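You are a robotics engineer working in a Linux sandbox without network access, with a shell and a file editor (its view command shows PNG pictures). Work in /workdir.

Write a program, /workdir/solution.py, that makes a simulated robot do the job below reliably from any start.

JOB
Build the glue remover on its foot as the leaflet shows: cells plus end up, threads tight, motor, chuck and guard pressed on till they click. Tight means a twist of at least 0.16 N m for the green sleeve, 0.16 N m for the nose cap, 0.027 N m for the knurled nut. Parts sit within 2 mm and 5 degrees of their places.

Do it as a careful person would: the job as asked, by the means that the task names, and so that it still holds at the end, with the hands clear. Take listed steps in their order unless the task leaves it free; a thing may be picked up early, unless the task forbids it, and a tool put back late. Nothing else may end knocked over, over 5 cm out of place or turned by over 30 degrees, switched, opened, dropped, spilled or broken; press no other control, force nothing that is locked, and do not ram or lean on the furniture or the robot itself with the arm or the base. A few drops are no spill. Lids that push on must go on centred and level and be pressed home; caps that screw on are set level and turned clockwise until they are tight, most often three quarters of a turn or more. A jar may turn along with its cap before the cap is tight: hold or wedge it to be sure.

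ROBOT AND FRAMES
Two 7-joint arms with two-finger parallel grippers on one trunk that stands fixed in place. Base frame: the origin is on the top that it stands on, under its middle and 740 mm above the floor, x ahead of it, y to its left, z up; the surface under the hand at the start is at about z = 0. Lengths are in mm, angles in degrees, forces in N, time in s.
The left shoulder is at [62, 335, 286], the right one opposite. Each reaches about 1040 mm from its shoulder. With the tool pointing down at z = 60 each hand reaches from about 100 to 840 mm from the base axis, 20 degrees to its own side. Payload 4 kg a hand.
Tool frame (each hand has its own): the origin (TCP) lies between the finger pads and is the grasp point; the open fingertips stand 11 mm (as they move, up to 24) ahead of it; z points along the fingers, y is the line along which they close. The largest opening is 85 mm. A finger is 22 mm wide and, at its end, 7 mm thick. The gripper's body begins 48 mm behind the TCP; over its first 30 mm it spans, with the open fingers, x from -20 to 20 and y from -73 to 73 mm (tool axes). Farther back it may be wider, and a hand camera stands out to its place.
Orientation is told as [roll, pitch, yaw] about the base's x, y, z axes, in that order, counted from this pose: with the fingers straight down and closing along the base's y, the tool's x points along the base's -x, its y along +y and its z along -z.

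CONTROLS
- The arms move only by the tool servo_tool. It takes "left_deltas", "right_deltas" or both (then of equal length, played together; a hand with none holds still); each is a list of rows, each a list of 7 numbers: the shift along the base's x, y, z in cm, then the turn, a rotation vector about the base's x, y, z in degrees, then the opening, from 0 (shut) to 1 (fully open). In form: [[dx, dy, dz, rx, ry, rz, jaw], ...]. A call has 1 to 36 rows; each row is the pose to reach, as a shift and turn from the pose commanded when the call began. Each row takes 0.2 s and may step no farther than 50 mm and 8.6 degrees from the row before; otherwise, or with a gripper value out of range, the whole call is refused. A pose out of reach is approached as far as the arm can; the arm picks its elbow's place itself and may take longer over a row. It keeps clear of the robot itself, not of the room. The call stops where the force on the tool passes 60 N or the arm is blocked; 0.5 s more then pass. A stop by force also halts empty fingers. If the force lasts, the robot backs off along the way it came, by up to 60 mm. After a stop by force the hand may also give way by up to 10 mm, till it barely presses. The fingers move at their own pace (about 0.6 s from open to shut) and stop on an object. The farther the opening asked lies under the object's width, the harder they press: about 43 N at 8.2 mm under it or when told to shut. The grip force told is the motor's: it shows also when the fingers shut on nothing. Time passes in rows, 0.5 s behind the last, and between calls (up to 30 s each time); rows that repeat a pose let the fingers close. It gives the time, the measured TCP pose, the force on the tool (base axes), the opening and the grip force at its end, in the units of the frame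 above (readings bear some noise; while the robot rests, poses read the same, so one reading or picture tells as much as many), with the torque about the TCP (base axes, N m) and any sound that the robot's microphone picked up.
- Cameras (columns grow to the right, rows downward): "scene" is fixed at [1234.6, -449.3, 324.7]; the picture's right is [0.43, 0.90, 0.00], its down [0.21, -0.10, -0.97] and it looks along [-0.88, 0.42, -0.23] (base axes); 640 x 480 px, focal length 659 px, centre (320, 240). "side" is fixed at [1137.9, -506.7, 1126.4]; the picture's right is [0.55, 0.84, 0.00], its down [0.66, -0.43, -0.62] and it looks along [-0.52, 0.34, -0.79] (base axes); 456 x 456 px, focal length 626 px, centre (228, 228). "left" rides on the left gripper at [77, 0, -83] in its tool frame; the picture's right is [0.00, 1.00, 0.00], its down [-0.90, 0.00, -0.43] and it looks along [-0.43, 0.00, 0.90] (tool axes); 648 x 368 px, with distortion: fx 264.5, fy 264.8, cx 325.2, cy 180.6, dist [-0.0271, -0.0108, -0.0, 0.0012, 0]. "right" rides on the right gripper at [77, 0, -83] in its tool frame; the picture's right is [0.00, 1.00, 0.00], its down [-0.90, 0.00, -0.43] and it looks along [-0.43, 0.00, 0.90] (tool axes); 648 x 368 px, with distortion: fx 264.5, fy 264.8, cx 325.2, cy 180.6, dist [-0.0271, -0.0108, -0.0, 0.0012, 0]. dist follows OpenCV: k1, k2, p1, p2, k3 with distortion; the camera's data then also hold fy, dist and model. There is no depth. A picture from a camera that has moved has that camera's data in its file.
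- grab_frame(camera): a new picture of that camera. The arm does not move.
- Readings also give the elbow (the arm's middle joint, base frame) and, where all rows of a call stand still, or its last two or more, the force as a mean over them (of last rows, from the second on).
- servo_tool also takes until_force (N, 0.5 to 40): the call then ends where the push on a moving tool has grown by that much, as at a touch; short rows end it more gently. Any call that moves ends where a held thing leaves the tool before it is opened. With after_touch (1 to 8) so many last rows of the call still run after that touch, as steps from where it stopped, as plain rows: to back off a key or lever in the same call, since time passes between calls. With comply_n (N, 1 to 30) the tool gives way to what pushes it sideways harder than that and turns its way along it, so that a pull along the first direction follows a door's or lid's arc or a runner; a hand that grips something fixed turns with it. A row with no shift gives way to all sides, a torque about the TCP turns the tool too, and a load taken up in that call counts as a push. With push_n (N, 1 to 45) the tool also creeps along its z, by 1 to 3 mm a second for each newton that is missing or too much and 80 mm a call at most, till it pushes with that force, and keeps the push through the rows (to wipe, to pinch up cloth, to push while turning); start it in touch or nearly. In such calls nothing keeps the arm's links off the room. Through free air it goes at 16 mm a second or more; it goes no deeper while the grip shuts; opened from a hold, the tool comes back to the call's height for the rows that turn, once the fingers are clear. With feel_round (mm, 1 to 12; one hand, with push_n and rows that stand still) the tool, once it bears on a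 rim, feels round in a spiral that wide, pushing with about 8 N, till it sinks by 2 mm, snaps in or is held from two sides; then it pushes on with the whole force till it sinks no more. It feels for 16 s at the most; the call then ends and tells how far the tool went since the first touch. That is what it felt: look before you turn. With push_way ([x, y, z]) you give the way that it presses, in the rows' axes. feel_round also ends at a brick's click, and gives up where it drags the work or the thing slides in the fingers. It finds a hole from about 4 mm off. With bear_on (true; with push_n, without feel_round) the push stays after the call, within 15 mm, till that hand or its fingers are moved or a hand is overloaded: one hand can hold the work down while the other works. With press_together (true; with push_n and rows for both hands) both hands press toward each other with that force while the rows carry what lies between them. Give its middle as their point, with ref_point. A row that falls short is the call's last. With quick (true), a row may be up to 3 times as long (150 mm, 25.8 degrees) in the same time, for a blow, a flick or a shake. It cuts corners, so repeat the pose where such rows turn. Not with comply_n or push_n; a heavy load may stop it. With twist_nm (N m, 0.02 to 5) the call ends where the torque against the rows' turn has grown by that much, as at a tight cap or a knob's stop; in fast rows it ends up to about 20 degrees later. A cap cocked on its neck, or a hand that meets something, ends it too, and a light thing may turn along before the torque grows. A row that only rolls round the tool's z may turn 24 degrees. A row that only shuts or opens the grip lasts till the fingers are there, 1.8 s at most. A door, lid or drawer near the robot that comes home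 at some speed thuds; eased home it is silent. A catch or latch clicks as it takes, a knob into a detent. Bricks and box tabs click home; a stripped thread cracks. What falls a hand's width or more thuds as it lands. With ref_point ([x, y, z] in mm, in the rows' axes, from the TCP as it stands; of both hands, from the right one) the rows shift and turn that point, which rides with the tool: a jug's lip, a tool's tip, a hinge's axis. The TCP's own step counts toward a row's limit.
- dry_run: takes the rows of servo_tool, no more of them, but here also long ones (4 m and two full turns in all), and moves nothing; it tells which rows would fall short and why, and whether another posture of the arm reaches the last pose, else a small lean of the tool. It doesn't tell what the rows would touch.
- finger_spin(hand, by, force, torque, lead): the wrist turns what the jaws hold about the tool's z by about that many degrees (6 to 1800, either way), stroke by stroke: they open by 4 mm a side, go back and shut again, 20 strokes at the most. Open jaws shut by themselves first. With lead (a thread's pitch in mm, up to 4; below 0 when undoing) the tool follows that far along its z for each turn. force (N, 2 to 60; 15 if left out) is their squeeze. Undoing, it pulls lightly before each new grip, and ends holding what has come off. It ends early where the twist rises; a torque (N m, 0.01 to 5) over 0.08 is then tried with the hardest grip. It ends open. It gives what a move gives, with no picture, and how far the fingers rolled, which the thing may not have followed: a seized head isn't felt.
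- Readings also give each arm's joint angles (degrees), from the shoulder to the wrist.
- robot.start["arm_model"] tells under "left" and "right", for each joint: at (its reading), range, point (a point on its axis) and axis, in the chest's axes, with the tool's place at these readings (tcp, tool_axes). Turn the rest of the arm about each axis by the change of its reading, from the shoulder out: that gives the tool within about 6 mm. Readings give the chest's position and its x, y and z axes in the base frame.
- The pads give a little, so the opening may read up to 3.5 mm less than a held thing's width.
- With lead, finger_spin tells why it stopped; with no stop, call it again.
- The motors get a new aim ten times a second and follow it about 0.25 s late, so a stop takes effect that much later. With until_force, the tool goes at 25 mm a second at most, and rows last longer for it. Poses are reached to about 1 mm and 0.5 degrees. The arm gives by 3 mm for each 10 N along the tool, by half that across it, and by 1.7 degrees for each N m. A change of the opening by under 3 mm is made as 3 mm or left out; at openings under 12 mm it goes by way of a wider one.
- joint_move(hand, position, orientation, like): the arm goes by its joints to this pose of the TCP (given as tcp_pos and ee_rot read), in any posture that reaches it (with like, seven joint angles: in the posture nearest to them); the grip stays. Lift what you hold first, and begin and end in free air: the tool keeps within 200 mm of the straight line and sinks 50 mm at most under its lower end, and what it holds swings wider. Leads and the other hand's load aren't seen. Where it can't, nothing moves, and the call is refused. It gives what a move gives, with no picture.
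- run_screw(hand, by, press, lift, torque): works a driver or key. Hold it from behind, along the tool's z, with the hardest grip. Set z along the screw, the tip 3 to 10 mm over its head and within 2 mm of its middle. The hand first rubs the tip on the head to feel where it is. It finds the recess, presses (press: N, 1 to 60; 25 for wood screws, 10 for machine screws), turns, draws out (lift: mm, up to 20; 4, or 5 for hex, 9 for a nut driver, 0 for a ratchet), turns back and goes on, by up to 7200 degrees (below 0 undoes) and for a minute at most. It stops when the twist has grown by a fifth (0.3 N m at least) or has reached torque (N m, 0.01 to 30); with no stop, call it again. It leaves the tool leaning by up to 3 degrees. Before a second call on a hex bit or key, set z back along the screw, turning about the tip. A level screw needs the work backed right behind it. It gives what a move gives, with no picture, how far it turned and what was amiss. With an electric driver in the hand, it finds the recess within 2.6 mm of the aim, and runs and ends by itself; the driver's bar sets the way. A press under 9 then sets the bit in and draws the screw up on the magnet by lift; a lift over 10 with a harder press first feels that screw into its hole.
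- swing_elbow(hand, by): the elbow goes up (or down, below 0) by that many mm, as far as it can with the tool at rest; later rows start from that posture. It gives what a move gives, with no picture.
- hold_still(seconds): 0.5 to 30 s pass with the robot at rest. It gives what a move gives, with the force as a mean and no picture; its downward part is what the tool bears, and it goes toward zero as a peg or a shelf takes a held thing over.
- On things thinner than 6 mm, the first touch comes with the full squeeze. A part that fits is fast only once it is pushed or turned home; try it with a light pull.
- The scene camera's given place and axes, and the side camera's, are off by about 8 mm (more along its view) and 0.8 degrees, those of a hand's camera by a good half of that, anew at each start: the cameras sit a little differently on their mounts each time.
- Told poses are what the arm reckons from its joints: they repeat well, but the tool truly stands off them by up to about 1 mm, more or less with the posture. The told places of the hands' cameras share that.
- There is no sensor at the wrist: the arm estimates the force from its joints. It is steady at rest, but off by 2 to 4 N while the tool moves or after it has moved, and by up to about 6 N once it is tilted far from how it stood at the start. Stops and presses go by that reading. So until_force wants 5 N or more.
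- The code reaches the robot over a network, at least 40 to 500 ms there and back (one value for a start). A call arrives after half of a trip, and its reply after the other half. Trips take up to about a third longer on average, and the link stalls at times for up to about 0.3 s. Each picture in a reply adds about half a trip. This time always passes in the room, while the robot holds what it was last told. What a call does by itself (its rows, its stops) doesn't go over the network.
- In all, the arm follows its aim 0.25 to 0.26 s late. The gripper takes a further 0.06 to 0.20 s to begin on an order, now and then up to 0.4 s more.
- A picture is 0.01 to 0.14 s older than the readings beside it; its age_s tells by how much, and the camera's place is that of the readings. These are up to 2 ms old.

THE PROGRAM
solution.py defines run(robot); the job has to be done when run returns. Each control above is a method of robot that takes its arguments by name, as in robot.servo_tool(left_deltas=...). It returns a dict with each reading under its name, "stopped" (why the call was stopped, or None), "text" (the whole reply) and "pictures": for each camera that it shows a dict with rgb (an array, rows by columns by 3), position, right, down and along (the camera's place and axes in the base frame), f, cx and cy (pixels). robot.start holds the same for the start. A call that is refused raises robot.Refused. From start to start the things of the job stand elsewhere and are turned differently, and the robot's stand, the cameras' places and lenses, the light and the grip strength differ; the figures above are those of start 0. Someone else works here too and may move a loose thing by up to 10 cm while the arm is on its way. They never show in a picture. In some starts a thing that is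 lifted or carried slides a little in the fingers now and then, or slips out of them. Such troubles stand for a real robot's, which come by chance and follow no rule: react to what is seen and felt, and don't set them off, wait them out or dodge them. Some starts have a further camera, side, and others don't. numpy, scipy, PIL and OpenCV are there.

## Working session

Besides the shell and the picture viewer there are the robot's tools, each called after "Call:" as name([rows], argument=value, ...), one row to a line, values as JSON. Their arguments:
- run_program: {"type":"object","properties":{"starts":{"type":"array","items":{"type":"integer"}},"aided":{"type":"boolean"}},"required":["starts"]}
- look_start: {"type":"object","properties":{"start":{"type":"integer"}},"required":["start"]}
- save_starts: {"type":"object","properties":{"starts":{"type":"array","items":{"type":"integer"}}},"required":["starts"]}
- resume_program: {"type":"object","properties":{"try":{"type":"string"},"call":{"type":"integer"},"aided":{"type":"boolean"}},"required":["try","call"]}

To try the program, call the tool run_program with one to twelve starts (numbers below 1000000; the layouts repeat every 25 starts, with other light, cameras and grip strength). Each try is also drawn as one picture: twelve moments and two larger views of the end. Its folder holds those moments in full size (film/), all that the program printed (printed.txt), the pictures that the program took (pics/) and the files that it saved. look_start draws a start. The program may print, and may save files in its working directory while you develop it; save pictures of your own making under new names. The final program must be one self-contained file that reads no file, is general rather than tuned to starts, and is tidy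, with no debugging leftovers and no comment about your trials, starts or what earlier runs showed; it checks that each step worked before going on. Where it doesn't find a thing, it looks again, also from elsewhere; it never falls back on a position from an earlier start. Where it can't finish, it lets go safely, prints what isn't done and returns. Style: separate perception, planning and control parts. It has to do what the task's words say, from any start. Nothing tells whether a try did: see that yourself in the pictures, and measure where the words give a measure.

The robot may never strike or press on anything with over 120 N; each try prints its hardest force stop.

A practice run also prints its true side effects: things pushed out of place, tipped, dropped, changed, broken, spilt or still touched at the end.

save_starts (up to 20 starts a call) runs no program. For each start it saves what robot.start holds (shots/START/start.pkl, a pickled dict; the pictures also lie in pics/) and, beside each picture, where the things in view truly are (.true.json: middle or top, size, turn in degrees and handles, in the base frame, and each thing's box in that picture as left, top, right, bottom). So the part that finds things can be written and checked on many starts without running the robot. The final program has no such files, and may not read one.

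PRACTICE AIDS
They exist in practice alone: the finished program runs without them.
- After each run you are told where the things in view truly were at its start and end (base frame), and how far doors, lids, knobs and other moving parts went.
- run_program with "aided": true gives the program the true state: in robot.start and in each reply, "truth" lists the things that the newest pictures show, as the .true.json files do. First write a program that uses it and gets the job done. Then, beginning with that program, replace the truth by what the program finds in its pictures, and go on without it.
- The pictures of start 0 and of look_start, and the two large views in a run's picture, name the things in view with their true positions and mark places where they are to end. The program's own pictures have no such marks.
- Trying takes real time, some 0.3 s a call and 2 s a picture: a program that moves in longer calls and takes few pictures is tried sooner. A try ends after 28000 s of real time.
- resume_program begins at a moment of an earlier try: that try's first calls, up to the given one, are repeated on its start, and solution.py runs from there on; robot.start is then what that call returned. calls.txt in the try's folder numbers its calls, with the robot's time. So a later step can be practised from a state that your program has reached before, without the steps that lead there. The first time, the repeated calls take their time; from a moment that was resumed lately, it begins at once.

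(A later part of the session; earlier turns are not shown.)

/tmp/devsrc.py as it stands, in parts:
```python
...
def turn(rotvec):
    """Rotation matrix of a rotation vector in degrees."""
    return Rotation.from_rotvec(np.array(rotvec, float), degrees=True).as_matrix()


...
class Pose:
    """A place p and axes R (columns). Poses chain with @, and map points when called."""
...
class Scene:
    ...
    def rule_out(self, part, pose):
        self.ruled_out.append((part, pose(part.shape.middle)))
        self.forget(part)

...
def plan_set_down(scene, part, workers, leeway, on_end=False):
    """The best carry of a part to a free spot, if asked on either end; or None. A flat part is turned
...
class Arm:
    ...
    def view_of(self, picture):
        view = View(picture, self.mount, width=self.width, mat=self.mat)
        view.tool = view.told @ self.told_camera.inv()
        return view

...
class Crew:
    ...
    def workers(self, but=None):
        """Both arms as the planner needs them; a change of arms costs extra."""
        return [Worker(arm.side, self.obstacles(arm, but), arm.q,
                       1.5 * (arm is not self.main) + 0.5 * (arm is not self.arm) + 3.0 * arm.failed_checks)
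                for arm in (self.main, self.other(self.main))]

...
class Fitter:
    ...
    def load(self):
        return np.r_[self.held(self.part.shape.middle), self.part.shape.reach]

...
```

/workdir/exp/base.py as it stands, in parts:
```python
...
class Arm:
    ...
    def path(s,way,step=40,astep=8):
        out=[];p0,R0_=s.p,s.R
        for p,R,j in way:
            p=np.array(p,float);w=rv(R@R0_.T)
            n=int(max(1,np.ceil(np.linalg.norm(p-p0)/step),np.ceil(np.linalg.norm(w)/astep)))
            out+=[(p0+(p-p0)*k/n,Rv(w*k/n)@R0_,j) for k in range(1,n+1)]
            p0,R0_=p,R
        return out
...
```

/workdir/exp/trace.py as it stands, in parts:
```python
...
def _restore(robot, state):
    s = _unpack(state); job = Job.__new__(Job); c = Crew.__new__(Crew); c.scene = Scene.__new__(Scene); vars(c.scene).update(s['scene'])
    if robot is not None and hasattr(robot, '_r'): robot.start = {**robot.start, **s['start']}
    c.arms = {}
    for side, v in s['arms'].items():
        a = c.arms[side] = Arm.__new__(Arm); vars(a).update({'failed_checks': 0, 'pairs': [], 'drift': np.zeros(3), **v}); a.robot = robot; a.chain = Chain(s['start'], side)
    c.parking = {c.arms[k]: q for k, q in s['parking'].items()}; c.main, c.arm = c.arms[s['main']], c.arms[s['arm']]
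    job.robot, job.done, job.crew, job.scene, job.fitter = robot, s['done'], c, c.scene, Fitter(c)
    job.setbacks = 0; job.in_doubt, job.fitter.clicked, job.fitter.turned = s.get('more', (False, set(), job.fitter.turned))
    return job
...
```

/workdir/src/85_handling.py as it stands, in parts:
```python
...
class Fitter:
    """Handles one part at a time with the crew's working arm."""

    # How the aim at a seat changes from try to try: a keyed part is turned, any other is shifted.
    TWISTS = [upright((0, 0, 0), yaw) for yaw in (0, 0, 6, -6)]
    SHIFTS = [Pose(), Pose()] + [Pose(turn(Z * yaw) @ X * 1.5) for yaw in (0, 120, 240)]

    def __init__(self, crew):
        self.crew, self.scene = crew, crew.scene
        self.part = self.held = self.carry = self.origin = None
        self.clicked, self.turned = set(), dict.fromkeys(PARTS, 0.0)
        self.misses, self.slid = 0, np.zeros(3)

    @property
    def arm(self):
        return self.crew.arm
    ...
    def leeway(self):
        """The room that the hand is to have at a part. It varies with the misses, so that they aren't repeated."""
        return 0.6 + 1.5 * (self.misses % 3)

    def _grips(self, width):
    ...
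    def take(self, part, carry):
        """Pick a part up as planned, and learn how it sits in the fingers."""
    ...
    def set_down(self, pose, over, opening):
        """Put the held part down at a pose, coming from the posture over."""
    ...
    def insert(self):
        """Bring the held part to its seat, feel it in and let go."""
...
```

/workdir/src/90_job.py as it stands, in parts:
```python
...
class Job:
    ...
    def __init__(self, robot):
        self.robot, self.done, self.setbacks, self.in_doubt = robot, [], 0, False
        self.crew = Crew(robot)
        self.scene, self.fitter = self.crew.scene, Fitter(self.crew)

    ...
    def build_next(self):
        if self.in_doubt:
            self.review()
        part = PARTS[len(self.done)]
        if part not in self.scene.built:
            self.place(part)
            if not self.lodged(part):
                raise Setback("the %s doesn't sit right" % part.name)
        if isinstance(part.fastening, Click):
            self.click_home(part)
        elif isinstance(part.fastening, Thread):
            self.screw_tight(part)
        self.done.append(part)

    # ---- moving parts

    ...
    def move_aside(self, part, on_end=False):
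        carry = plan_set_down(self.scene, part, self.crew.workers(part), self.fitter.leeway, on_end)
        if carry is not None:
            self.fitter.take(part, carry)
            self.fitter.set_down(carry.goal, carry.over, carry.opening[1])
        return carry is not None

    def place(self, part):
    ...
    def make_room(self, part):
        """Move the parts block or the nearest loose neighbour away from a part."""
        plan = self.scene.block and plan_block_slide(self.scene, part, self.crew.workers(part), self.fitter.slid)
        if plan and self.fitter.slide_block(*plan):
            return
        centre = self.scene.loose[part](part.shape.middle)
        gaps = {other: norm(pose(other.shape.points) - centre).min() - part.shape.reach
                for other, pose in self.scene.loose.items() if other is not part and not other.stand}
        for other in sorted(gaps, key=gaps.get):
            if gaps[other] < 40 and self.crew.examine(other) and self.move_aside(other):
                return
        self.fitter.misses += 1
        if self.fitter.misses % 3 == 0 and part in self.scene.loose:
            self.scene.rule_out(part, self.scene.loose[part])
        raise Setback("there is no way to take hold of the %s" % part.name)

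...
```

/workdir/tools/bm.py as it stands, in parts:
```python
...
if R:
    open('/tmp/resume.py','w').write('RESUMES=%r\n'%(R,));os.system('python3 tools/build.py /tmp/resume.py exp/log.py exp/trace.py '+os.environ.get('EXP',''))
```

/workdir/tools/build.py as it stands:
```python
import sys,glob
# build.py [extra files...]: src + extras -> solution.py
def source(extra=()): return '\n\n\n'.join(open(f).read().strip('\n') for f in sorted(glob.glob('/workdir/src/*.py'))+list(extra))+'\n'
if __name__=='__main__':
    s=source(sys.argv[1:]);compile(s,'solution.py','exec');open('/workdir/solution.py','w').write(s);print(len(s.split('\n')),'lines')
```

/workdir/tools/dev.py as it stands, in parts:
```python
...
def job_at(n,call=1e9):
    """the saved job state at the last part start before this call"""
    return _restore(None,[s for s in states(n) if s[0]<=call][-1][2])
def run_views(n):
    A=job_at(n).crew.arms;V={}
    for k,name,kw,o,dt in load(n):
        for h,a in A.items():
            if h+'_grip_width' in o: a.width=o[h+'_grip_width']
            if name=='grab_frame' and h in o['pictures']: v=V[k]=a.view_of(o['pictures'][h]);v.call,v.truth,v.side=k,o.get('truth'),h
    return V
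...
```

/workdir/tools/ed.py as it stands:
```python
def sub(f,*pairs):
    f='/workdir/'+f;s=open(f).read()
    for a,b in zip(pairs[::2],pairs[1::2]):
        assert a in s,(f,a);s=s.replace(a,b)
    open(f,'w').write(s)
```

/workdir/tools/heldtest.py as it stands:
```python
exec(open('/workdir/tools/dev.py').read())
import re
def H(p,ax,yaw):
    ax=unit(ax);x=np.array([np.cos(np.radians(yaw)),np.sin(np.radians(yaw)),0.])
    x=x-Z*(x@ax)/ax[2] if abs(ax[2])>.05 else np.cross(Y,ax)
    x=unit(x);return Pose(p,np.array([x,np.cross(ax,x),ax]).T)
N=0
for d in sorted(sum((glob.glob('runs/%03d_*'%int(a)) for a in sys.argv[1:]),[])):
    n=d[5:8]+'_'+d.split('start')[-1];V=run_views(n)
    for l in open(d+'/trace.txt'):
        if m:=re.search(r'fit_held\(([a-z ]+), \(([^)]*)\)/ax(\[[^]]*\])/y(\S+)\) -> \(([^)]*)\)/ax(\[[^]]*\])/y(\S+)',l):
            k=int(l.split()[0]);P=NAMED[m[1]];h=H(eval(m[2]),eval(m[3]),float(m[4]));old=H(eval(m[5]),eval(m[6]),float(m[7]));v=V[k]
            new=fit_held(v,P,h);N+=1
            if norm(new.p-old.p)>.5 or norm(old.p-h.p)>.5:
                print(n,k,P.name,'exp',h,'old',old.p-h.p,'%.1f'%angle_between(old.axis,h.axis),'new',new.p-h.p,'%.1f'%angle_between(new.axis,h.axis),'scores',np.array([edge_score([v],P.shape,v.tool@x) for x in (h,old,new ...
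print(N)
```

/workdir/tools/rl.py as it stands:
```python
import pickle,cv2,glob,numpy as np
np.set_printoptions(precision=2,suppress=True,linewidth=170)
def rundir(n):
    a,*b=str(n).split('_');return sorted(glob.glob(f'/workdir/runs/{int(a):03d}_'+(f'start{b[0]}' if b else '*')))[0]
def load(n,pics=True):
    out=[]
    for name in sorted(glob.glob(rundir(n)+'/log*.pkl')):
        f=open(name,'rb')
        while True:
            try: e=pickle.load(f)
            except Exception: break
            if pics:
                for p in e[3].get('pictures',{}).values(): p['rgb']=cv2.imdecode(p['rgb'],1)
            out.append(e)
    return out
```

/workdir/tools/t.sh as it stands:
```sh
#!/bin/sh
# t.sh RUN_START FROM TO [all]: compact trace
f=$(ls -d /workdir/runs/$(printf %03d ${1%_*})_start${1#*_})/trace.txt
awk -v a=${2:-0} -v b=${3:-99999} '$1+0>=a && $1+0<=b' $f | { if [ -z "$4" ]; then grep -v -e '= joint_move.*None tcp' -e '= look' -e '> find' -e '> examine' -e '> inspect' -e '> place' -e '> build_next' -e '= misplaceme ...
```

View /workdir/v/a.png

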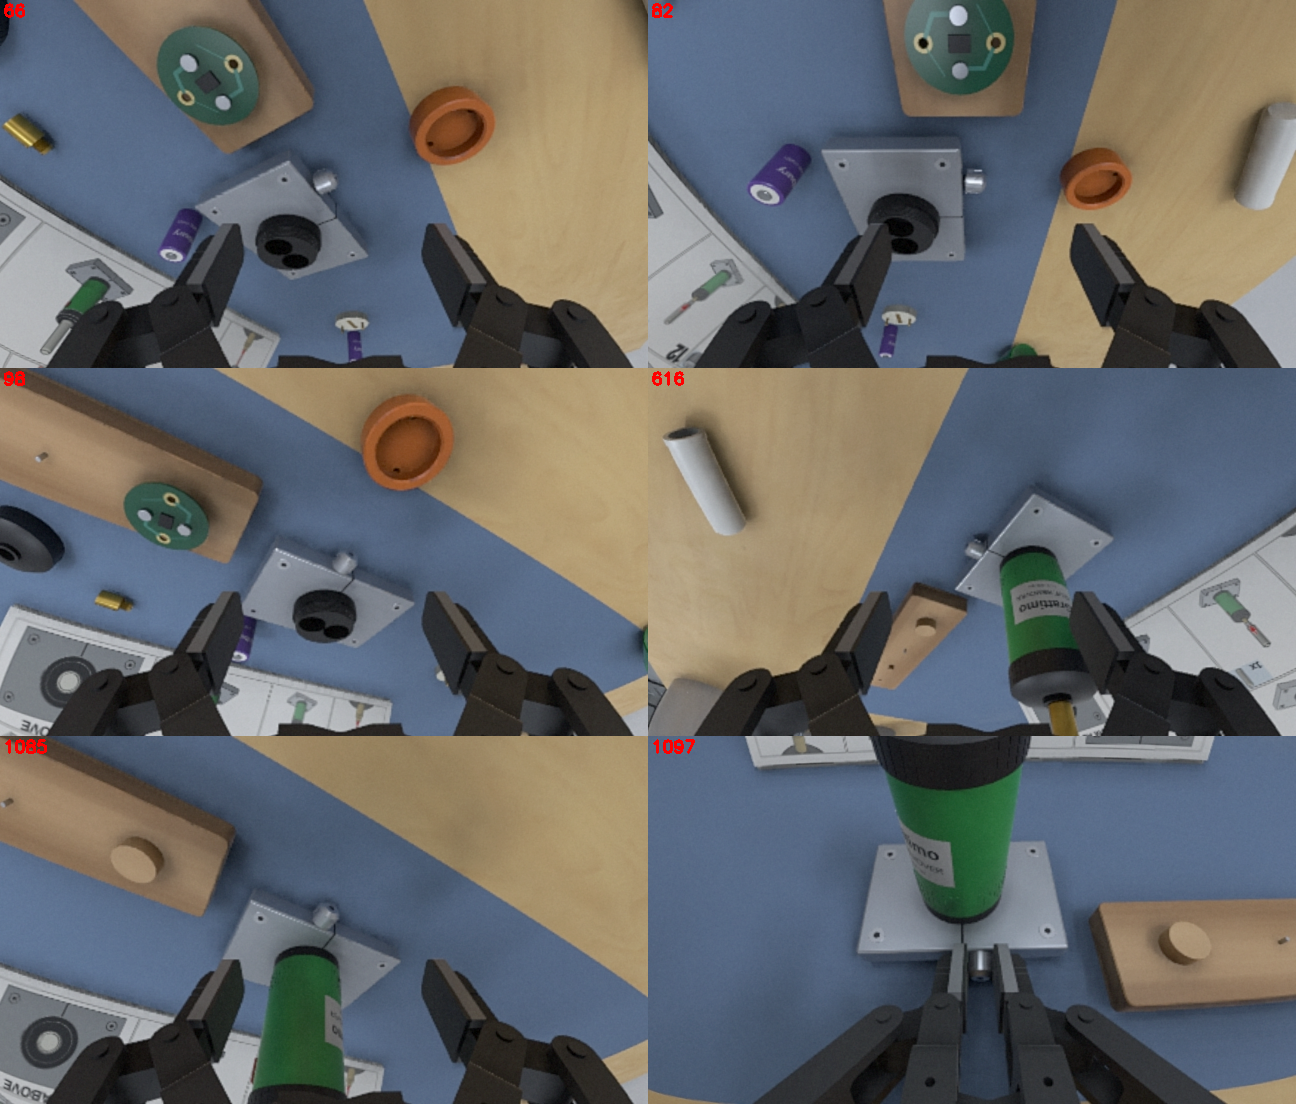

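```bash
cd /workdir && tools/t.sh 59_140 70 125 | cut -c1-230 | grep -v "= search" | head -48;  tools/t.sh 59_140 1074 1105 | cut -c1-260 | grep -v "= search" | tail -22; cat src/62_grasps.py | sed -n 1,175p
```

```text
 70 220 = identify(knurled nut,[4],(567.4,79.4,7.3)/ax[1.0,0.017,0.0]/y-4.7) -> (0.40,(567.8,80.0,7.3)/ax[0.995,-0.099,-0.0]/y145.2,0.02) [5.4s]
 70 220 < examine -> True (567.8,80.0,7.3)/ax[0.995,-0.099,-0.0]/y145.2 [24.1s]
 70 220 > move_aside(knurled nut)
 70 220 > take(knurled nut,Carry(4.70 left w11.9 open[25.9,25.9] grasp(-18.2,7.0,5.9)/ax[1.0,-0.0,0.0]/y-90.0 goal(284.9,-33.5,7.3)/ax[0.866,-0.5,0.0]/y60.0 above[25,47,0,77,0,56,70] over[57,33,0,107,0,39,63]))
 72 237 = play([3],25.90) tcp(574.5,86.3,85.9) F[-0.8,1.2,0.0] w26.9 
 73 240 = play([8],uf=9) tcp(574.6,86.5,47.3) F[-0.6,1.6,0.3] w26.9 
 75 242 = play([8],uf=7) tcp(575.1,85.9,25.4) F[-0.1,1.2,-1.1] w26.9 
 76 243 = play([3],0) tcp(575.1,86.7,25.7) F[-0.9,1.3,-0.2] w14.4 
 77 245 = play([3],25.90) tcp(575.1,86.7,25.7) F[-0.9,1.4,-0.2] w25.9 
 77 245 PRINT Setback: the fingers shut to 14.4 mm on the knurled nut
 77 245 > recover()
 78 246 = play([3]) tcp(575.9,86.6,61.3) F[-0.1,1.2,0.7] w25.9 
 78 246 > clear_round_foot()
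 79 248 = play([3],85.00) tcp(575.9,86.5,60.6) F[-0.1,1.3,0.5] w85.1 
 85 262 = identify(knurled nut,[2],(573.7,75.1,7.4)/ax[0.047,0.999,-0.0]/y-90.6) -> (0.43,(574.3,75.0,7.4)/ax[0.04,0.999,-0.0]/y-89.0,0.10) [3.3s]
 85 262 < examine -> True (574.3,75.0,7.4)/ax[0.04,0.999,-0.0]/y-89.0 [7.7s]
 85 262 > move_aside(knurled nut)
 85 262 > take(knurled nut,Carry(2.45 left w14.1 open[28.1,28.1] grasp(-21.5,-0.0,15.0)/ax[1.0,0.0,-0.0]/y0.0 goal(287.1,-41.6,7.3)/ax[0.5,0.866,0.0]/y-30.0 above[25,47,0,77,0,56,-113] over[57,33,0,107,0,40,-11
 88 282 = play([3],28.10) tcp(574.9,90.3,88.4) F[-0.8,1.0,0.9] w28.0 
 89 284 = play([8],uf=9) tcp(575.3,89.9,50.9) F[0.1,2.7,0.1] w27.5 
 91 286 = play([8],uf=7) tcp(574.4,91.2,28.0) F[-0.6,0.3,1.0] w27.5 
 92 288 = play([3],0) tcp(578.6,90.2,37.2) F[0.7,3.1,11.3] w0.0 
 93 290 = play([3],28.10) tcp(578.4,90.3,37.0) F[0.1,0.4,0.5] w28.0 
 93 290 PRINT Setback: the fingers shut to 0.0 mm on the knurled nut
 93 290 > recover()
 94 291 = play([3]) tcp(574.7,90.7,63.9) F[-0.1,0.6,-0.2] w28.0 
 94 291 > clear_round_foot()
 95 293 = play([3],85.00) tcp(574.8,90.8,63.5) F[0.0,1.2,-0.1] w85.1 
 101 302 = identify(knurled nut,[2],(574.3,75.0,7.4)/ax[0.04,0.999,-0.0]/y-89.0) -> (0.24,(576.3,79.6,21.3)/ax[-0.005,-0.742,0.67]/y-84.0,0.06) [2.9s]
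 104 312 = identify(knurled nut,[3],(576.3,79.6,21.3)/ax[-0.005,-0.742,0.67]/y-84.0) -> (0.14,(574.5,83.7,25.8)/ax[-0.006,-0.742,0.671]/y-84.0,0.04) [4.9s]
 104 312 = rule_out(knurled nut,(576.3,79.6,21.3)/ax[-0.005,-0.742,0.67]/y-84.0) 
 107 328 = identify(knurled nut,[2],(586.3,78.8,7.4)/ax[0.984,-0.178,0.0]/y-15.5) -> (0.40,(589.8,73.1,5.2)/ax[0.095,0.983,0.155]/y68.5,0.06) [3.3s]
 111 346 = identify(knurled nut,[3],(589.8,73.2,5.2)/ax[0.068,0.986,0.155]/y70.1) -> (0.36,(590.8,71.8,7.4)/ax[-0.005,1.0,0.0]/y101.4,0.03) [5.4s]
 114 359 = identify(knurled nut,[4],(590.8,71.8,7.4)/ax[-0.005,1.0,0.0]/y101.4) -> (0.33,(591.0,71.3,7.3)/ax[-0.017,1.0,0.0]/y85.0,0.05) [5.2s]
 114 359 < examine -> True (591.0,71.3,7.3)/ax[-0.017,1.0,0.0]/y85.0 [39.0s]
 114 359 > move_aside(knurled nut)
 114 359 < move_aside -> False [8.7s]
 114 359 ===== first cell
 114 359 > review()
 121 394 = identify(first cell,[2],(837.3,-28.3,0.3)/up/y-179.8) -> (0.69,(837.3,-28.3,0.3)/up/y-46.8,0.18) 
 121 394 < examine -> True (837.3,-28.3,0.3)/up/y-46.8 [1.9s]
 121 394 = plan_toward_seat(first cell,[2],3.60,True) True 
 121 394 > take(first cell,Carry(2.21 left w17.7 open[31.7,31.7] grasp(-5.6,-3.2,42.4)/ax[0.497,0.287,-0.819]/y30.0 goal(609.5,34.8,18.3)/up/y-59.8 above[26,65,-1,46,11,35,-17] over[26,39,-2,107,11,-1,-9]))
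 124 408 = play([3],31.70) tcp(831.1,-26.5,102.2) F[-1.9,2.4,1.0] w31.7 
 125 410 = play([8],uf=9) tcp(831.2,-26.7,64.7) F[-0.7,0.6,0.3] w31.7 
1079 3128 = measure(steel rod,[2],[124.0,126.5,129.0,131.5,134.0]) -> (0.51,(600.7,34.1,123.4)/ax[0.0,-0.01,1.0]/y-179.8) 
1079 3128 < inspect -> True (-0.9,0.7,123.1)/ax[-0.0,0.01,1.0]/y0.0 
1079 3128 < sits -> True 
1079 3128 < verify -> True 
1079 3128 < examine -> False None 
1088 3148 = identify(knurled nut,[2],(590.3,73.9,7.3)/ax[0.03,1.0,-0.0]/y-91.3) -> (0.36,(590.3,73.9,7.3)/ax[0.029,1.0,-0.0]/y-91.7,0.11) [3.5s]
1088 3148 < examine -> True (590.3,73.9,7.3)/ax[0.029,1.0,-0.0]/y-91.7 [5.8s]
1088 3148 = plan_toward_seat(knurled nut,[2],0.60,True) False [11.2s]
1088 3148 > take(knurled nut,Carry(6.78 left w14.1 open[22.1,28.1] grasp(-16.9,0.0,22.4)/ax[0.574,-0.0,-0.819]/y180.0 goal(205.3,-119.8,7.3)/ax[0.866,0.5,0.0]/y120.0 above[-1,52,2,87,-64,68,134] over[25,57,-23,
1091 3177 = play([3],22.10) tcp(591.3,96.5,133.8) F[-1.0,-1.8,1.0] w22.4 
1092 3181 = play([18],uf=9) tcp(591.4,96.6,45.8) F[-1.8,-1.4,0.4] w22.4 
1094 3182 = play([1]) tcp(590.6,95.8,42.4) F[-2.4,-1.3,0.8] w22.4 
1095 3184 = play([7],uf=7) tcp(591.4,95.8,23.7) F[-1.8,-0.7,0.8] w22.4 
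1096 3186 = play([3],0) tcp(591.4,96.0,24.5) F[-1.2,-2.4,1.9] w14.4 
1097 3186 = fit_gripped(knurled nut,(590.0,73.2,7.4)/ax[0.028,1.0,-0.0]/y-91.9,[12]) -> (-1.5,0.1,28.7)/ax[-0.571,0.0,-0.821]/y179.9 
1098 3187 = play([4]) tcp(590.8,96.3,32.3) F[-1.1,-1.9,-0.1] w14.4 
1099 3190 = play([9]) tcp(591.2,96.2,134.2) F[-1.4,-2.0,1.5] w14.4 
1099 3190 < take held (-1.5,0.1,28.7)/ax[-0.571,0.0,-0.821]/y179.9 planned (-1.0,0.0,28.0)/ax[-0.574,-0.0,-0.819]/y180.0 
1099 3190 > set_down((205.3,-119.8,7.3)/ax[0.866,0.5,0.0]/y120.0,[24.97,56.69,-22.58,96.03,-39.2,57.75,138.52],28.10)
1103 3194 = fit_held(knurled nut,(-1.5,0.1,28.7)/ax[-0.571,0.0,-0.821]/y179.9) -> (-1.5,0.1,28.7)/ax[-0.571,0.0,-0.821]/y179.9 
1104 3198 = play([11],uf=9) tcp(225.3,-108.5,29.6) F[-0.6,-0.4,0.1] w14.4 
1105 3200 = play([13],uf=5) -> TOUCH8 tcp(225.7,-108.5,24.7) F[-0.9,0.8,1.4] w14.4 
# ======================================================================================
# Planning: how to hold a part and where to take it
# ======================================================================================

# The tool's pose in the part's frame, the part's width between the pads, and a cost. by_touch tells
# that the fingertips have to rest on something before they shut, and rolls, if given, the only turns
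# about the part's axis at which the hold works. A skewed hold needs the fingers farther open by slack.
Hold = namedtuple("Hold", "pose width cost by_touch rolls slack", defaults=(False, None, 0.0))
# One carry. above and over are the postures from which the hand goes straight down, at either end,
# and opening gives the fingers' opening at either end.
Carry = namedtuple("Carry", "cost side grasp width by_touch opening above goal over")
# An arm that could do a move: what it has to avoid, its present posture and what choosing it costs.
Worker = namedtuple("Worker", "side obstacles posture extra")

TILTS = (0, 18, 35, 45, 56, 66, 78, 90, 105, 114, 124, 135, 145, 162, 180)
STEEPEST_LEAN = 56
SEAT = None
PAD_BOXES, FINGER_BOXES = [0, 4], [0, 1, 4, 5]


def holds_at(part, tilt, flip, slopes, underfoot, by_neck=False):
    """The best holds from the part's +x side, at one tilt to its axis, that keep the hand off the top
    that it rests on at these slopes. underfoot is the free height under the part at either end."""
    low, high, radius = part.neck if by_neck else (max(part.band[0], 0) if SEAT in slopes else 0.5, part.band[1], part.radius)
    R, width, spared = turn(Y * tilt) @ TOOL_DOWN @ turn(Z * flip), 2 * radius, (0, low) if by_neck else part.spared
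    boxes, tip = hand_boxes(width, width + 12), fingertip(width)
    by_touch = underfoot[0] + part.lift(slopes[0]) + part.lift(180 - slopes[0]) < 5
    ends = np.outer([min(low, part.band[0]), high], R[2])
    across, along = (a.ravel() for a in np.meshgrid(np.arange(round(ends[:, 0].min()) - 11, ends[:, 0].max() + 11),
                                                    np.arange(ends[:, 2].min(), ends[:, 2].max() + 20, 0.4) - tip))
    places = across[:, None] * R[:, 0] + along[:, None] * R[:, 2]
    room = np.full(len(places), 6.0)
    for slope, free in zip(slopes, (underfoot[0] + by_touch, underfoot[1])):
        normal, level, used = (Z, part.band[0], boxes[PAD_BOXES]) if slope is SEAT \
            else (turn(Y * slope)[:, 2], 1.0 - part.lift(slope) - free, boxes)
        room = np.minimum(room, places @ normal + (box_corners(used) @ R.T @ normal).min() - level)
    across, along, places, room = (a[room >= 0] for a in (across, along, places, room))

    def inside_pad(start, end, length):
        z = np.arange(start + 0.25, end, 0.5)
        sideways, depth = z * R[2, 0] - across[:, None], tip - (z * R[2, 2] - along[:, None])
        return np.minimum(11 - np.abs(sideways), np.minimum(depth, length - depth)), sideways, depth

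    margin, sideways, depth = inside_pad(low, high, 26)
    firm = (margin / min(2.5, 0.7 * part.radius)).clip(0, 1)
    length = firm.sum(1) * 0.5
    share = firm / (2 * length[:, None] + 1e-6)
    costs = 2.5 * (1 - np.minimum(length / min(high - low, 14), 1)) + 0.03 * np.abs((share * sideways).sum(1)) \
        + 0.02 * np.abs((share * depth).sum(1) - 8) + 0.03 * (6 - room)
    usable = length > (0.6 if by_touch else 0.33) * min(high - low, 12)
    if spared:
        usable &= inside_pad(*spared, 90)[0].max(1) < -0.5
    if not usable.any():
        return []
    first, last = across[usable].min(), across[usable].max()
    holds, bins = [], np.digitize(across, np.linspace(first + 0.5, last - 0.5, 6) if last > first + 1 else [last])
    for k in set(bins[usable]):
        best = np.argmin(costs + 100 * ~(usable & (bins == k)))
        pose = Pose(places[best], R)
        if box_gap(np.delete(boxes, FINGER_BOXES, 0), pose.local(part.shape.points)) > 0:
            holds.append(Hold(pose, width, costs[best] + 0.8 * by_neck, by_touch))
    return holds


def end_holds(part):
    """Holds by both ends, for a lying part that has no room beside it or lies crosswise far away."""
    length, holds = part.shape.high[2], []
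    for lean, flip, offset in itertools.product((0, -20, 20, -40, 40), (0, 180), (0, -4, 4, -7, 7)):
        R = turn(Z * lean) @ np.array([-Y, Z, -X]).T @ turn(Z * flip)
        lowest = (offset * R[0, 0] - 11 * abs(R[0, 0]) + part.radius - 1.0) / -R[0, 2]
        if lowest > 2.5 and length < 72:
            pose = Pose(Z * length / 2 + R @ [offset, 0, min(lowest, 9.0) - fingertip(length)], R)
            holds.append(Hold(pose, length, 2.0 + abs(offset) / 8 + abs(lean) / 45 + max(0, 5 - lowest) / 3))
    return holds


def corner_holds(part):
    """Holds for a slender part that lies on a top. The fingertips would ride over it, but the pads'
    corners reach lower when the hand leans along it."""
    holds, width = [], 2 * part.radius
    for (lean, cost), way, flip in itertools.product(((28, 1.0), (40, 1.3), (52, 1.8), (17, 2.4)), (-1, 1), (0, 180)):
        R = turn(Y * (SIDE + way * lean)) @ TOOL_DOWN @ turn(Z * flip)
        corner = R @ [-11 * np.sign(R[0, 0]), 0, fingertip(width)]
        holds.append(Hold(Pose([-part.radius, 0, part.centre] - corner, R), width, cost, True))
    return holds


def skewed(part, hold, angle):
    """A hold of a lying part, turned about the vertical. The fingers turn the part into line as they shut."""
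    return hold._replace(pose=hold.pose.turned(turn(X * angle), Z * part.centre), cost=hold.cost + 2.0,
                         slack=part.height * abs(np.sin(np.radians(angle))))


def holds_for(part, slopes, underfoot):
    """Holds that take a part from resting at one slope to resting at another, or to its seat; best first."""
    start, goal = slopes
    if part.knobs and start < 40 and underfoot[0] < 3:
        pose = Pose(Z * (part.height + fingertip(part.knobs)), TOOL_DOWN)
        return [Hold(pose, part.knobs, 1.0, True, (90, 270))] * (not goal)
    if part.slender and start == SIDE and underfoot[0] < 3:
        return corner_holds(part) * (goal == SIDE)
    lying = abs(start - SIDE) < 10 and goal == SIDE
    holds = end_holds(part) if lying and not part.flat else []
    for tilt, flip in itertools.product(TILTS, (0, 180)):
        leans = [abs(tilt - start), tilt / 2 if goal is SEAT else abs(tilt - goal)]
        if max(leans) <= STEEPEST_LEAN and not (flip and tilt % 180 == 0):
            extra = tilt / 70 + 1.2 * (flip > 0) if goal is SEAT else sum(leans) / 90
            for by_neck in (False, True)[:1 + (part.neck is not None and lying)]:
                holds += [hold._replace(cost=hold.cost + extra)
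                          for hold in holds_at(part, tilt, flip, slopes, underfoot, by_neck)]
    if lying and not part.flat and part.height < 25:
        holds += [skewed(part, hold, angle) for hold in holds if hold.pose.axis[0] < -0.999 for angle in (-15, 15)]
    return sorted(holds, key=lambda hold: hold.cost)


def approaches(obstacles, poses, least_lift, load=None, elbow_room=40.0):
    """Ways to come straight down to these tool poses, as (index of the pose, raised posture, cost)."""
    chain, (p, R) = obstacles.chain, stacked(poses)
    index, q = chain.postures(poses)
    found = [(index[:0], q[:0], np.zeros(0))]
    costs = chain.awkwardness(q) if len(q) else None
    for lift in (0, least_lift / 2, least_lift, least_lift + 50, least_lift + 110):
        if not len(q):
            break
        q, reached = chain.solve(p[index] + Z * lift, R[index], q, 4)
        gap = obstacles.arm_gap(q, with_hand=False)
        costs = costs + np.maximum(0, elbow_room - gap) / 70
        alive = reached & (chain.slack(q) > 3) & (gap > 8)
        clear = alive & (obstacles.arm_gap(q, load=load) > 12) if lift >= least_lift else alive & False
        found.append((index[clear], q[clear], costs[clear]))
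        index, q, costs = (a[alive & ~clear] for a in (index, q, costs))
    return [np.concatenate([f[k] for f in found]) for k in range(3)]


def room_to_open(obstacles, tool, hold, leeway=0.6):
    """A cost for how tight a hold is at this tool pose, and the opening at which the hand fits; None if it doesn't."""
    options, width, lifts = [], hold.width, (2.5 * hold.by_touch, 8, 20, 45)
    for side_gap, cost in ((7.0, 0.0), (4.0, 0.3), (2.0, 1.0)):
        opening = min(width + hold.slack + 2 * side_gap, 85.0)
        gap = obstacles.hand_gap([tool.shifted(Z * lift) for lift in lifts], hand_boxes(width, opening))
        if gap > leeway:
            options.append((cost + max(0, 4 - gap) / 2.5, opening))
        if gap > 4:
            break
    return min(options, default=None)


def upper_side(pose):
    """The turn about a part's axis that brings its x to its upper side."""
    return heading(pose.R[2]) if abs(pose.axis[2]) < 0.99 else 0.0


def plan_carry(scene, part, start, goal, slope, workers, leeway):
    """The best carry of a part to a goal pose at this slope, or to its SEAT, where it may be turned
    about the vertical. The hand takes it with some leeway to other things. None if there is no carry."""
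    things, best = workers[0].obstacles, None
    slopes = (slope_of(start) if part.leans(start) else part.rest_of(start), slope)
    underfoot = [scene.underfoot(part, pose) for pose in (start, goal)]
    yaws = np.arange(0, 360, 15 if part.keyed else 180 if part.slender and slope == SIDE else 30)
    drop = scene.tower_top(part) + 25 - part.heights.lodged if slope is SEAT else 60
    for hold in holds_for(part, slopes, underfoot):
        if best is not None and best.cost < hold.cost + 1.6:
            break
        rolls = np.array(hold.rolls or upper_side(start) + (yaws if abs(start.axis[2]) > 0.85 else yaws[:1]))
        grasps = [upright((0, 0, 0), roll) @ hold.pose for roll in rolls]
        picks = [(k, room) for k, grasp in enumerate(grasps) if (room := room_to_open(things, start @ grasp, hold, leeway))]
        if not picks:
            continue
        rest = goal @ upright((0, 0, 0), upper_side(goal))
        goals = [rest.turned(turn(Z * yaw), rest(Z * part.height / 2)) for yaw in yaws]
        places = [(k, room) for k, pose in enumerate(goals) if (room := room_to_open(things, pose @ hold.pose, hold))]
        load = np.r_[hold.pose.local(part.shape.middle), part.shape.reach]
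        for side, obstacles, q_now, extra in workers if places else ():
            if best is not None and best.cost < hold.cost + extra + 1.0:
                continue
```

```bash
cd /workdir && sleep 200; cat /tmp/h1.txt /tmp/h2.txt; sed -n 175,290p src/62_grasps.py; grep -n "def rating" -A12 src/3*.py
```

```text
050_100 433 brass chuck exp (4.6, 0.0, 22.0) old [ 0.7 -0.1  0.3] 1.9 new [-0.  0.  0.] 0.0 scores [0.33 0.57 0.33]
053_116 146 round board exp (6.5, -0.2, 19.7) old [-0.3 -0.3  0.3] 0.0 new [-0.25 -0.34  0.25] 0.0 scores [0.6 0.6 0.6]
053_116 450 brass chuck exp (-11.8, -0.3, 20.7) old [-0.3 -0.1 -1.6] 0.4 new [-0.27 -0.14 -1.6 ] 0.3 scores [0.24 0.51 0.51]
                continue
            i, above, pick_costs = approaches(obstacles, [start @ grasps[k] for k, _ in picks], 60, load)
            if not len(i):
                continue
            j, over, place_costs = approaches(obstacles, [goals[k] @ hold.pose for k, _ in places], drop, load)
            if not len(j):
                continue
            (pick, pick_room), (place, place_room) = (map(np.array, zip(*found)) for found in (picks, places))
            costs = (pick_costs + pick_room[i, 0] + travel(above, q_now) / 2)[:, None] + place_costs \
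                + place_room[j, 0] + travel(above[:, None], over) + hold.cost + extra
            if part.keyed and slope is SEAT:
                costs[(rolls[pick[i], None] - yaws[place[j]]) % 180 != 0] = np.inf
            a, b = np.unravel_index(costs.argmin(), costs.shape)
            if costs[a, b] < (best.cost if best else 50):
                roll = upright((0, 0, 0), -rolls[pick[i[a]]])
                best = Carry(costs[a, b], side, grasps[pick[i[a]]], hold.width, hold.by_touch,
                             (pick_room[i[a], 1], place_room[j[b], 1]), above[a], goals[place[j[b]]] @ roll, over[b])
    return best


def plan_stand(poses, lift, workers, elbow_room):
    """The best way down to one of these tool poses, as (side, index of the pose, raised posture), or None."""
    options = []
    for side, obstacles, q_now, extra in workers:
        index, raised, costs = approaches(obstacles, poses, lift, elbow_room=elbow_room)
        costs = costs + travel(raised, q_now) / 2 + np.abs(raised[:, 6]) / 250 + extra
        options += [(costs[k], side, index[k], raised[k]) for k in np.argsort(costs)[:1]]
    return min(options, key=lambda option: option[0])[1:] if options else None


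def free_spots(scene, obstacles, count=2):
    """Roomy places on the table that an arm reaches easily, best first."""
    spots = plan_grid(scene.foot, (-450, -250), (450, 170))[::10, ::10].reshape(-1, 3) * [1, 1, 0] + Z * MAT_TOP
    fixed = np.vstack([obstacles.points, Obstacles.MAST[:2, :3], [pose.p for _, pose in scene.posts]])
    room = cKDTree(fixed[:, :2]).query(spots[:, :2])[0]
    costs = np.maximum(0, 130 - room) / 40 + np.abs(norm((spots - obstacles.chain.shoulder)[:, :2]) - 470) / 150 \
        + norm(spots - scene.foot.p) / 500 + np.maximum(0, -100 - scene.foot.local(spots)[:, 1]) / 200 \
        + 100 * (room < 60) + 100 * (spots[:, 0] < 180)
    chosen = []
    for _ in range(count):
        if costs.min() < 50:
            chosen.append(spots[costs.argmin()])
            costs += 100 * (norm(spots - chosen[-1]) < 130)
    return chosen


def plan_to_seat(scene, part, start, workers, leeway):
    return plan_carry(scene, part, start, scene.seat(part, part.heights.lodged), SEAT, workers, leeway)


def plan_to_ledge(scene, part, workers, leeway):
    """The best carry that lays a slender part on the parts block, with one end sticking out where the
    fingers can get round it; or None."""
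    options = []
    for x, side in itertools.product((-45, 10, 60), (-1, 1)):
        ledge = scene.block @ part.resting(SIDE, (x, side * (BLOCK.high[1] - 6.5), BLOCK_TOP), side * 90)
        if workers[0].obstacles.tree.query(ledge(Z * (part.height - 4)))[0] > 13 \
                and (onward := plan_to_seat(scene, part, ledge, workers, 3.0)) \
                and (carry := plan_carry(scene, part, scene.loose[part], ledge, SIDE, workers, leeway)):
            options.append((carry.cost + onward.cost, carry))
    return min(options, key=lambda option: option[0])[1] if options else None


def plan_set_down(scene, part, workers, leeway, on_end=False):
    """The best carry of a part to a free spot, if asked on either end; or None. A flat part is turned
    as far upright as one carry can, and then stays on its rim or tips over the right way."""
    start = scene.loose[part]
    if part.slender and scene.block is not None and (carry := plan_to_ledge(scene, part, workers, leeway)):
        return carry
    if on_end:
        slopes = [UP, DOWN, SIDE]
    elif part.flat:
        slopes = [UP, 68, 80] + [SIDE] * (SIDE in part.rests) + [part.rest_of(start)]
    else:
        slopes = [SIDE] if part.slender else [UP, SIDE] if slope_of(start) < 45 else [SIDE, UP]
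    for slope, fall in itertools.product(slopes, (0, 4)):
        carries = [plan_carry(scene, part, start, part.resting(slope, spot + Z * fall), slope, [worker], leeway)
                   for worker in workers for spot in free_spots(scene, worker.obstacles)]
        if any(carries):
            return min(filter(None, carries), key=lambda carry: carry.cost)
    return None


def plan_toward_seat(scene, part, workers, leeway, patient):
    """The next carry of a part: to its seat, or first to a handier spot if that is needed or, when
    patient, clearly easier. Gives the carry and whether it ends at the seat."""
    start, direct = scene.loose[part], None
    if (part.slender or not part.leans(start)) and not scene.on_tower(part, start) and (slope_of(start) < 45 or not part.flat):
        direct = plan_to_seat(scene, part, start, workers, leeway)
    if direct and (direct.cost < 5.5 or not patient):
        return direct, True
    detour = plan_set_down(scene, part, workers, leeway)
    if direct and (detour is None or direct.cost < detour.cost + 1.5):
        return direct, True
    return detour, False


def plan_block_slide(scene, part, workers, slid):
    """A short slide of the parts block, away from a part at its side, which together with earlier slides
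    leaves it near its place. Gives the slide, and the ways to grip it with their openings; or None."""
    block, things = scene.block, workers[0].obstacles

    def gaps(points, slide):
        return norm(np.maximum(np.abs(block.shifted(slide).local(points)[:, :2]) - BLOCK.high[:2], 0))

    own, others = scene.loose[part](part.shape.points), things.points[things.points[:, 2] < BLOCK_TOP]
    own, others = own[own[:, 2] < own[:, 2].min() + 8], others[gaps(others, 0 * Z) > 0.5]
    slides = [slide for slide in 20 * turns_about(Z, np.arange(0, 360, 15))[:, :, 0] if norm(slid + slide) < 41]
    slide = max(slides, key=lambda slide: gaps(own, slide).min() + 4 * min(gaps(others, slide).min(), 4))
    if gaps(own, 0 * Z).min() > 18 or gaps(own, slide).min() < gaps(own, 0 * Z).min() + 6 or own[:, 2].min() > 8:
        return None
    hold = Hold(Pose(Z * (5 + fingertip(2 * BLOCK.high[1])), TOOL_DOWN), 2 * BLOCK.high[1] + 6, 0.0)
    tools = [block @ upright(X * x, yaw) @ hold.pose for x in range(-96, 97, 24) for yaw in (0, 180)]
    grips = [(tool, room[1]) for tool in tools if (room := room_to_open(things, tool, hold))
             and cKDTree(own).query(tool(Z * 20))[0] > 45]
    return (slide, grips) if grips else None
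src/35_search.py:60:def rating(views, shape, pose, others=()):
src/35_search.py-61-    """How well the pictures agree with a thing at this pose, from 0 to 1."""
src/35_search.py-62-    return max(edge_score(views, shape, pose, others), 0.0) * colour_score(views, shape, pose, others) ** 0.5
src/35_search.py-63-
src/35_search.py-64-
src/35_search.py-65-def settle(views, shape, pose, freedom, others=()):
src/35_search.py-66-    """Fit a guessed pose to the views that show it best. Gives its rating and the pose."""
src/35_search.py-67-    views = best_views(views, shape, pose, others)
src/35_search.py-68-    pose = refine(views, shape, pose, freedom, others=others, reaches=(5, 3.5, 2.5, 2, 1.5))
src/35_search.py-69-    return rating(views, shape, pose, others), pose
src/35_search.py-70-
src/35_search.py-71-
src/35_search.py-72-def search_foot(view, grid):
```

```bash
cd /workdir && cat > /tmp/e.py <<'EOF'
import sys; sys.path.insert(0,'/workdir/tools')
from ed import sub
sub('src/90_job.py',
'''        self.robot, self.done, self.setbacks, self.in_doubt = robot, [], 0, False
''','''        self.robot, self.done, self.in_doubt = robot, [], False
        self.setbacks = self.dead_ends = 0
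''',
'''        carry = plan_set_down(self.scene, part, self.crew.workers(part), self.fitter.leeway, on_end)
        if carry is not None:
            self.fitter.take(part, carry)
            self.fitter.set_down(carry.goal, carry.over, carry.opening[1])
        return carry is not None
''','''        for leeway in dict.fromkeys((self.fitter.leeway, Fitter.LEEWAYS[0])):
            carry = plan_set_down(self.scene, part, self.crew.workers(part), leeway, on_end)
            if carry is not None:
                self.fitter.take(part, carry)
                self.fitter.set_down(carry.goal, carry.over, carry.opening[1])
                return True
        return False
''',
'''        self.fitter.misses += 1
        if self.fitter.misses % 3 == 0 and part in self.scene.loose:
            self.scene.rule_out(part, self.scene.loose[part])
''','''        self.fitter.misses, self.dead_ends = 0, self.dead_ends + 1
        if self.dead_ends % 4 == 0 and part in self.scene.loose:
            self.scene.rule_out(part, self.scene.loose[part])
''',
'''        self.done.append(part)
''','''        self.done.append(part)
        self.dead_ends = 0
''')
sub('src/85_handling.py',
'''    SHIFTS = [Pose(), Pose()] + [Pose(turn(Z * yaw) @ X * 1.5) for yaw in (0, 120, 240)]
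''','''    SHIFTS = [Pose(), Pose()] + [Pose(turn(Z * yaw) @ X * 1.5) for yaw in (0, 120, 240)]
    LEEWAYS = (0.6, 2.1, 3.6)
''',
'''        return 0.6 + 1.5 * (self.misses % 3)
''','''        return self.LEEWAYS[self.misses % 3]
''')
sub('exp/trace.py','job.setbacks = 0;','job.setbacks = job.dead_ends = 0;')
EOF
python3 /tmp/e.py; sleep 420; cat /tmp/h1.txt /tmp/h2.txt; pgrep -f heldtest
```

```text
050_100 433 brass chuck exp (4.6, 0.0, 22.0) old [ 0.7 -0.1  0.3] 1.9 new [-0.  0.  0.] 0.0 scores [0.33 0.57 0.33]
053_116 146 round board exp (6.5, -0.2, 19.7) old [-0.3 -0.3  0.3] 0.0 new [-0.25 -0.34  0.25] 0.0 scores [0.6 0.6 0.6]
053_116 450 brass chuck exp (-11.8, -0.3, 20.7) old [-0.3 -0.1 -1.6] 0.4 new [-0.27 -0.14 -1.6 ] 0.3 scores [0.24 0.51 0.51]
```

```bash
cd /workdir && pgrep -af heldtest; free -m; dmesg 2>/dev/null | tail -3; du -sh runs/059_start140 runs/050_start101; df -h . | tail -1
```

```text
               total        used        free      shared  buff/cache   available
Mem:            3984         290        3758          13         120        3694
Swap:              0           0           0
184M	runs/059_start140
288M	runs/050_start101
/dev/vda        252G  9.4G   72G  12% /
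```

```bash
cd /workdir && cat >> tools/dev.py <<'EOF'
def some_views(n,calls):
    A=job_at(n).crew.arms;V={}
    for k,name,kw,o,dt in load(n,False):
        for h,a in A.items():
            if h+'_grip_width' in o: a.width=o[h+'_grip_width']
            if k in calls and name=='grab_frame' and h in o['pictures']:
                v=V[k]=a.view_of({**o['pictures'][h],'rgb':cv2.imdecode(o['pictures'][h]['rgb'],1)});v.call,v.side=k,h
    return V
EOF
python3 - <<'EOF'
s=open('/workdir/tools/heldtest.py').read()
s=s.replace("V=run_views(n)","V=some_views(n,{int(l.split()[0]) for l in open(d+'/trace.txt') if 'fit_held' in l})").replace("v=V[k]","v=V.pop(k)")
open('/workdir/tools/heldtest.py','w').write(s)
EOF
export OMP_NUM_THREADS=1; python3 tools/heldtest.py 59 50 > /tmp/h1.txt 2>&1 & python3 tools/heldtest.py 55 53 > /tmp/h2.txt 2>&1; wait; cat /tmp/h1.txt /tmp/h2.txt
```

```text
050_100 433 brass chuck exp (4.6, 0.0, 22.0) old [ 0.7 -0.1  0.3] 1.9 new [-0.  0.  0.] 0.0 scores [0.33 0.57 0.33]
050_102 382 green sleeve exp (-27.9, 0.2, 26.3) old [-1.1  0.  -2.3] 4.0 new [-0.77  0.05 -2.86] 4.1 scores [0.42 0.7  0.71]
050_107 197 round board exp (7.7, -0.0, 19.3) old [-1.9  0.   0.7] 0.5 new [-5.41  0.11  6.02] 0.3 scores [0.3  0.64 0.64]
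050_107 331 motor cup exp (-4.2, 0.1, 26.6) old [-0.7 -0.1 -0.3] 0.0 new [-0. -0. -0.] 0.0 scores [0.56 0.64 0.56]
050_107 514 nose cap exp (-9.5, -0.0, 23.5) old [-1.3 -0.1 -3.1] 0.5 new [-1.03 -0.07 -3.36] 0.6 scores [0.22 0.61 0.61]
050_108 231 motor exp (-28.0, -0.1, 31.3) old [  0.8   0.1 -10.3] 6.0 new [-3.49  0.59 -3.25] 5.2 scores [0.17 0.46 0.64]
050_108 244 motor exp (-27.2, -0.0, 21.0) old [-3.   0.4  6. ] 1.6 new [-3.79  0.49  6.6 ] 1.0 scores [0.29 0.65 0.65]
059_136 43 motor exp (0.5, -28.4, 10.2) old [ 0.5 -0.2  3.2] 0.1 new [-0.42 -0.24  4.22] 0.1 scores [0.3  0.74 0.75]
059_136 339 green sleeve exp (-32.5, -0.3, 35.4) old [-4.5  0.  -4.6] 3.9 new [-9.26  0.04 -1.67] 2.5 scores [0.14 0.41 0.59]
059_136 353 green sleeve exp (-37.0, -0.3, 30.8) old [-1.6  0.2  2.3] 0.4 new [-1.6   0.22  2.3 ] 0.3 scores [0.35 0.66 0.66]
059_145 386 brass chuck exp (-13.6, -0.6, 20.6) old [ 2.3  0.2 -4.7] 3.8 new [ 0. -0. -0.] 0.0 scores [0.11 0.42 0.11]
366
053_116 146 round board exp (6.5, -0.2, 19.7) old [-0.3 -0.3  0.3] 0.0 new [-0.25 -0.34  0.25] 0.0 scores [0.6 0.6 0.6]
053_116 450 brass chuck exp (-11.8, -0.3, 20.7) old [-0.3 -0.1 -1.6] 0.4 new [-0.27 -0.14 -1.6 ] 0.3 scores [0.24 0.51 0.51]
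053_122 469 nose cap exp (0.9, 0.1, 23.0) old [-2.8  0.4 -2.6] 5.8 new [-1.05  0.13 -4.58] 5.5 scores [0.07 0.48 0.5 ]
055_125 86 first cell exp (1.1, -0.2, 41.6) old [1.3 0.1 2.6] 0.2 new [0.68 0.2  3.67] 0.4 scores [0.2  0.65 0.65]
055_125 444 brass chuck exp (5.0, -0.2, 21.7) old [1.  0.  0.8] 1.5 new [ 1.03 -0.04  0.77] 1.4 scores [0.22 0.55 0.55]
055_131 449 motor exp (-22.5, -0.5, 33.3) old [0. 0. 0.] 0.0 new [-4.82  0.06  3.48] 2.1 scores [0.37 0.37 0.62]
055_133 444 brass chuck exp (-13.0, 0.3, 20.1) old [ 0.8  0.1 -5. ] 1.0 new [-4.09 -0.4   1.75] 0.2 scores [0.14 0.44 0.52]
359
```

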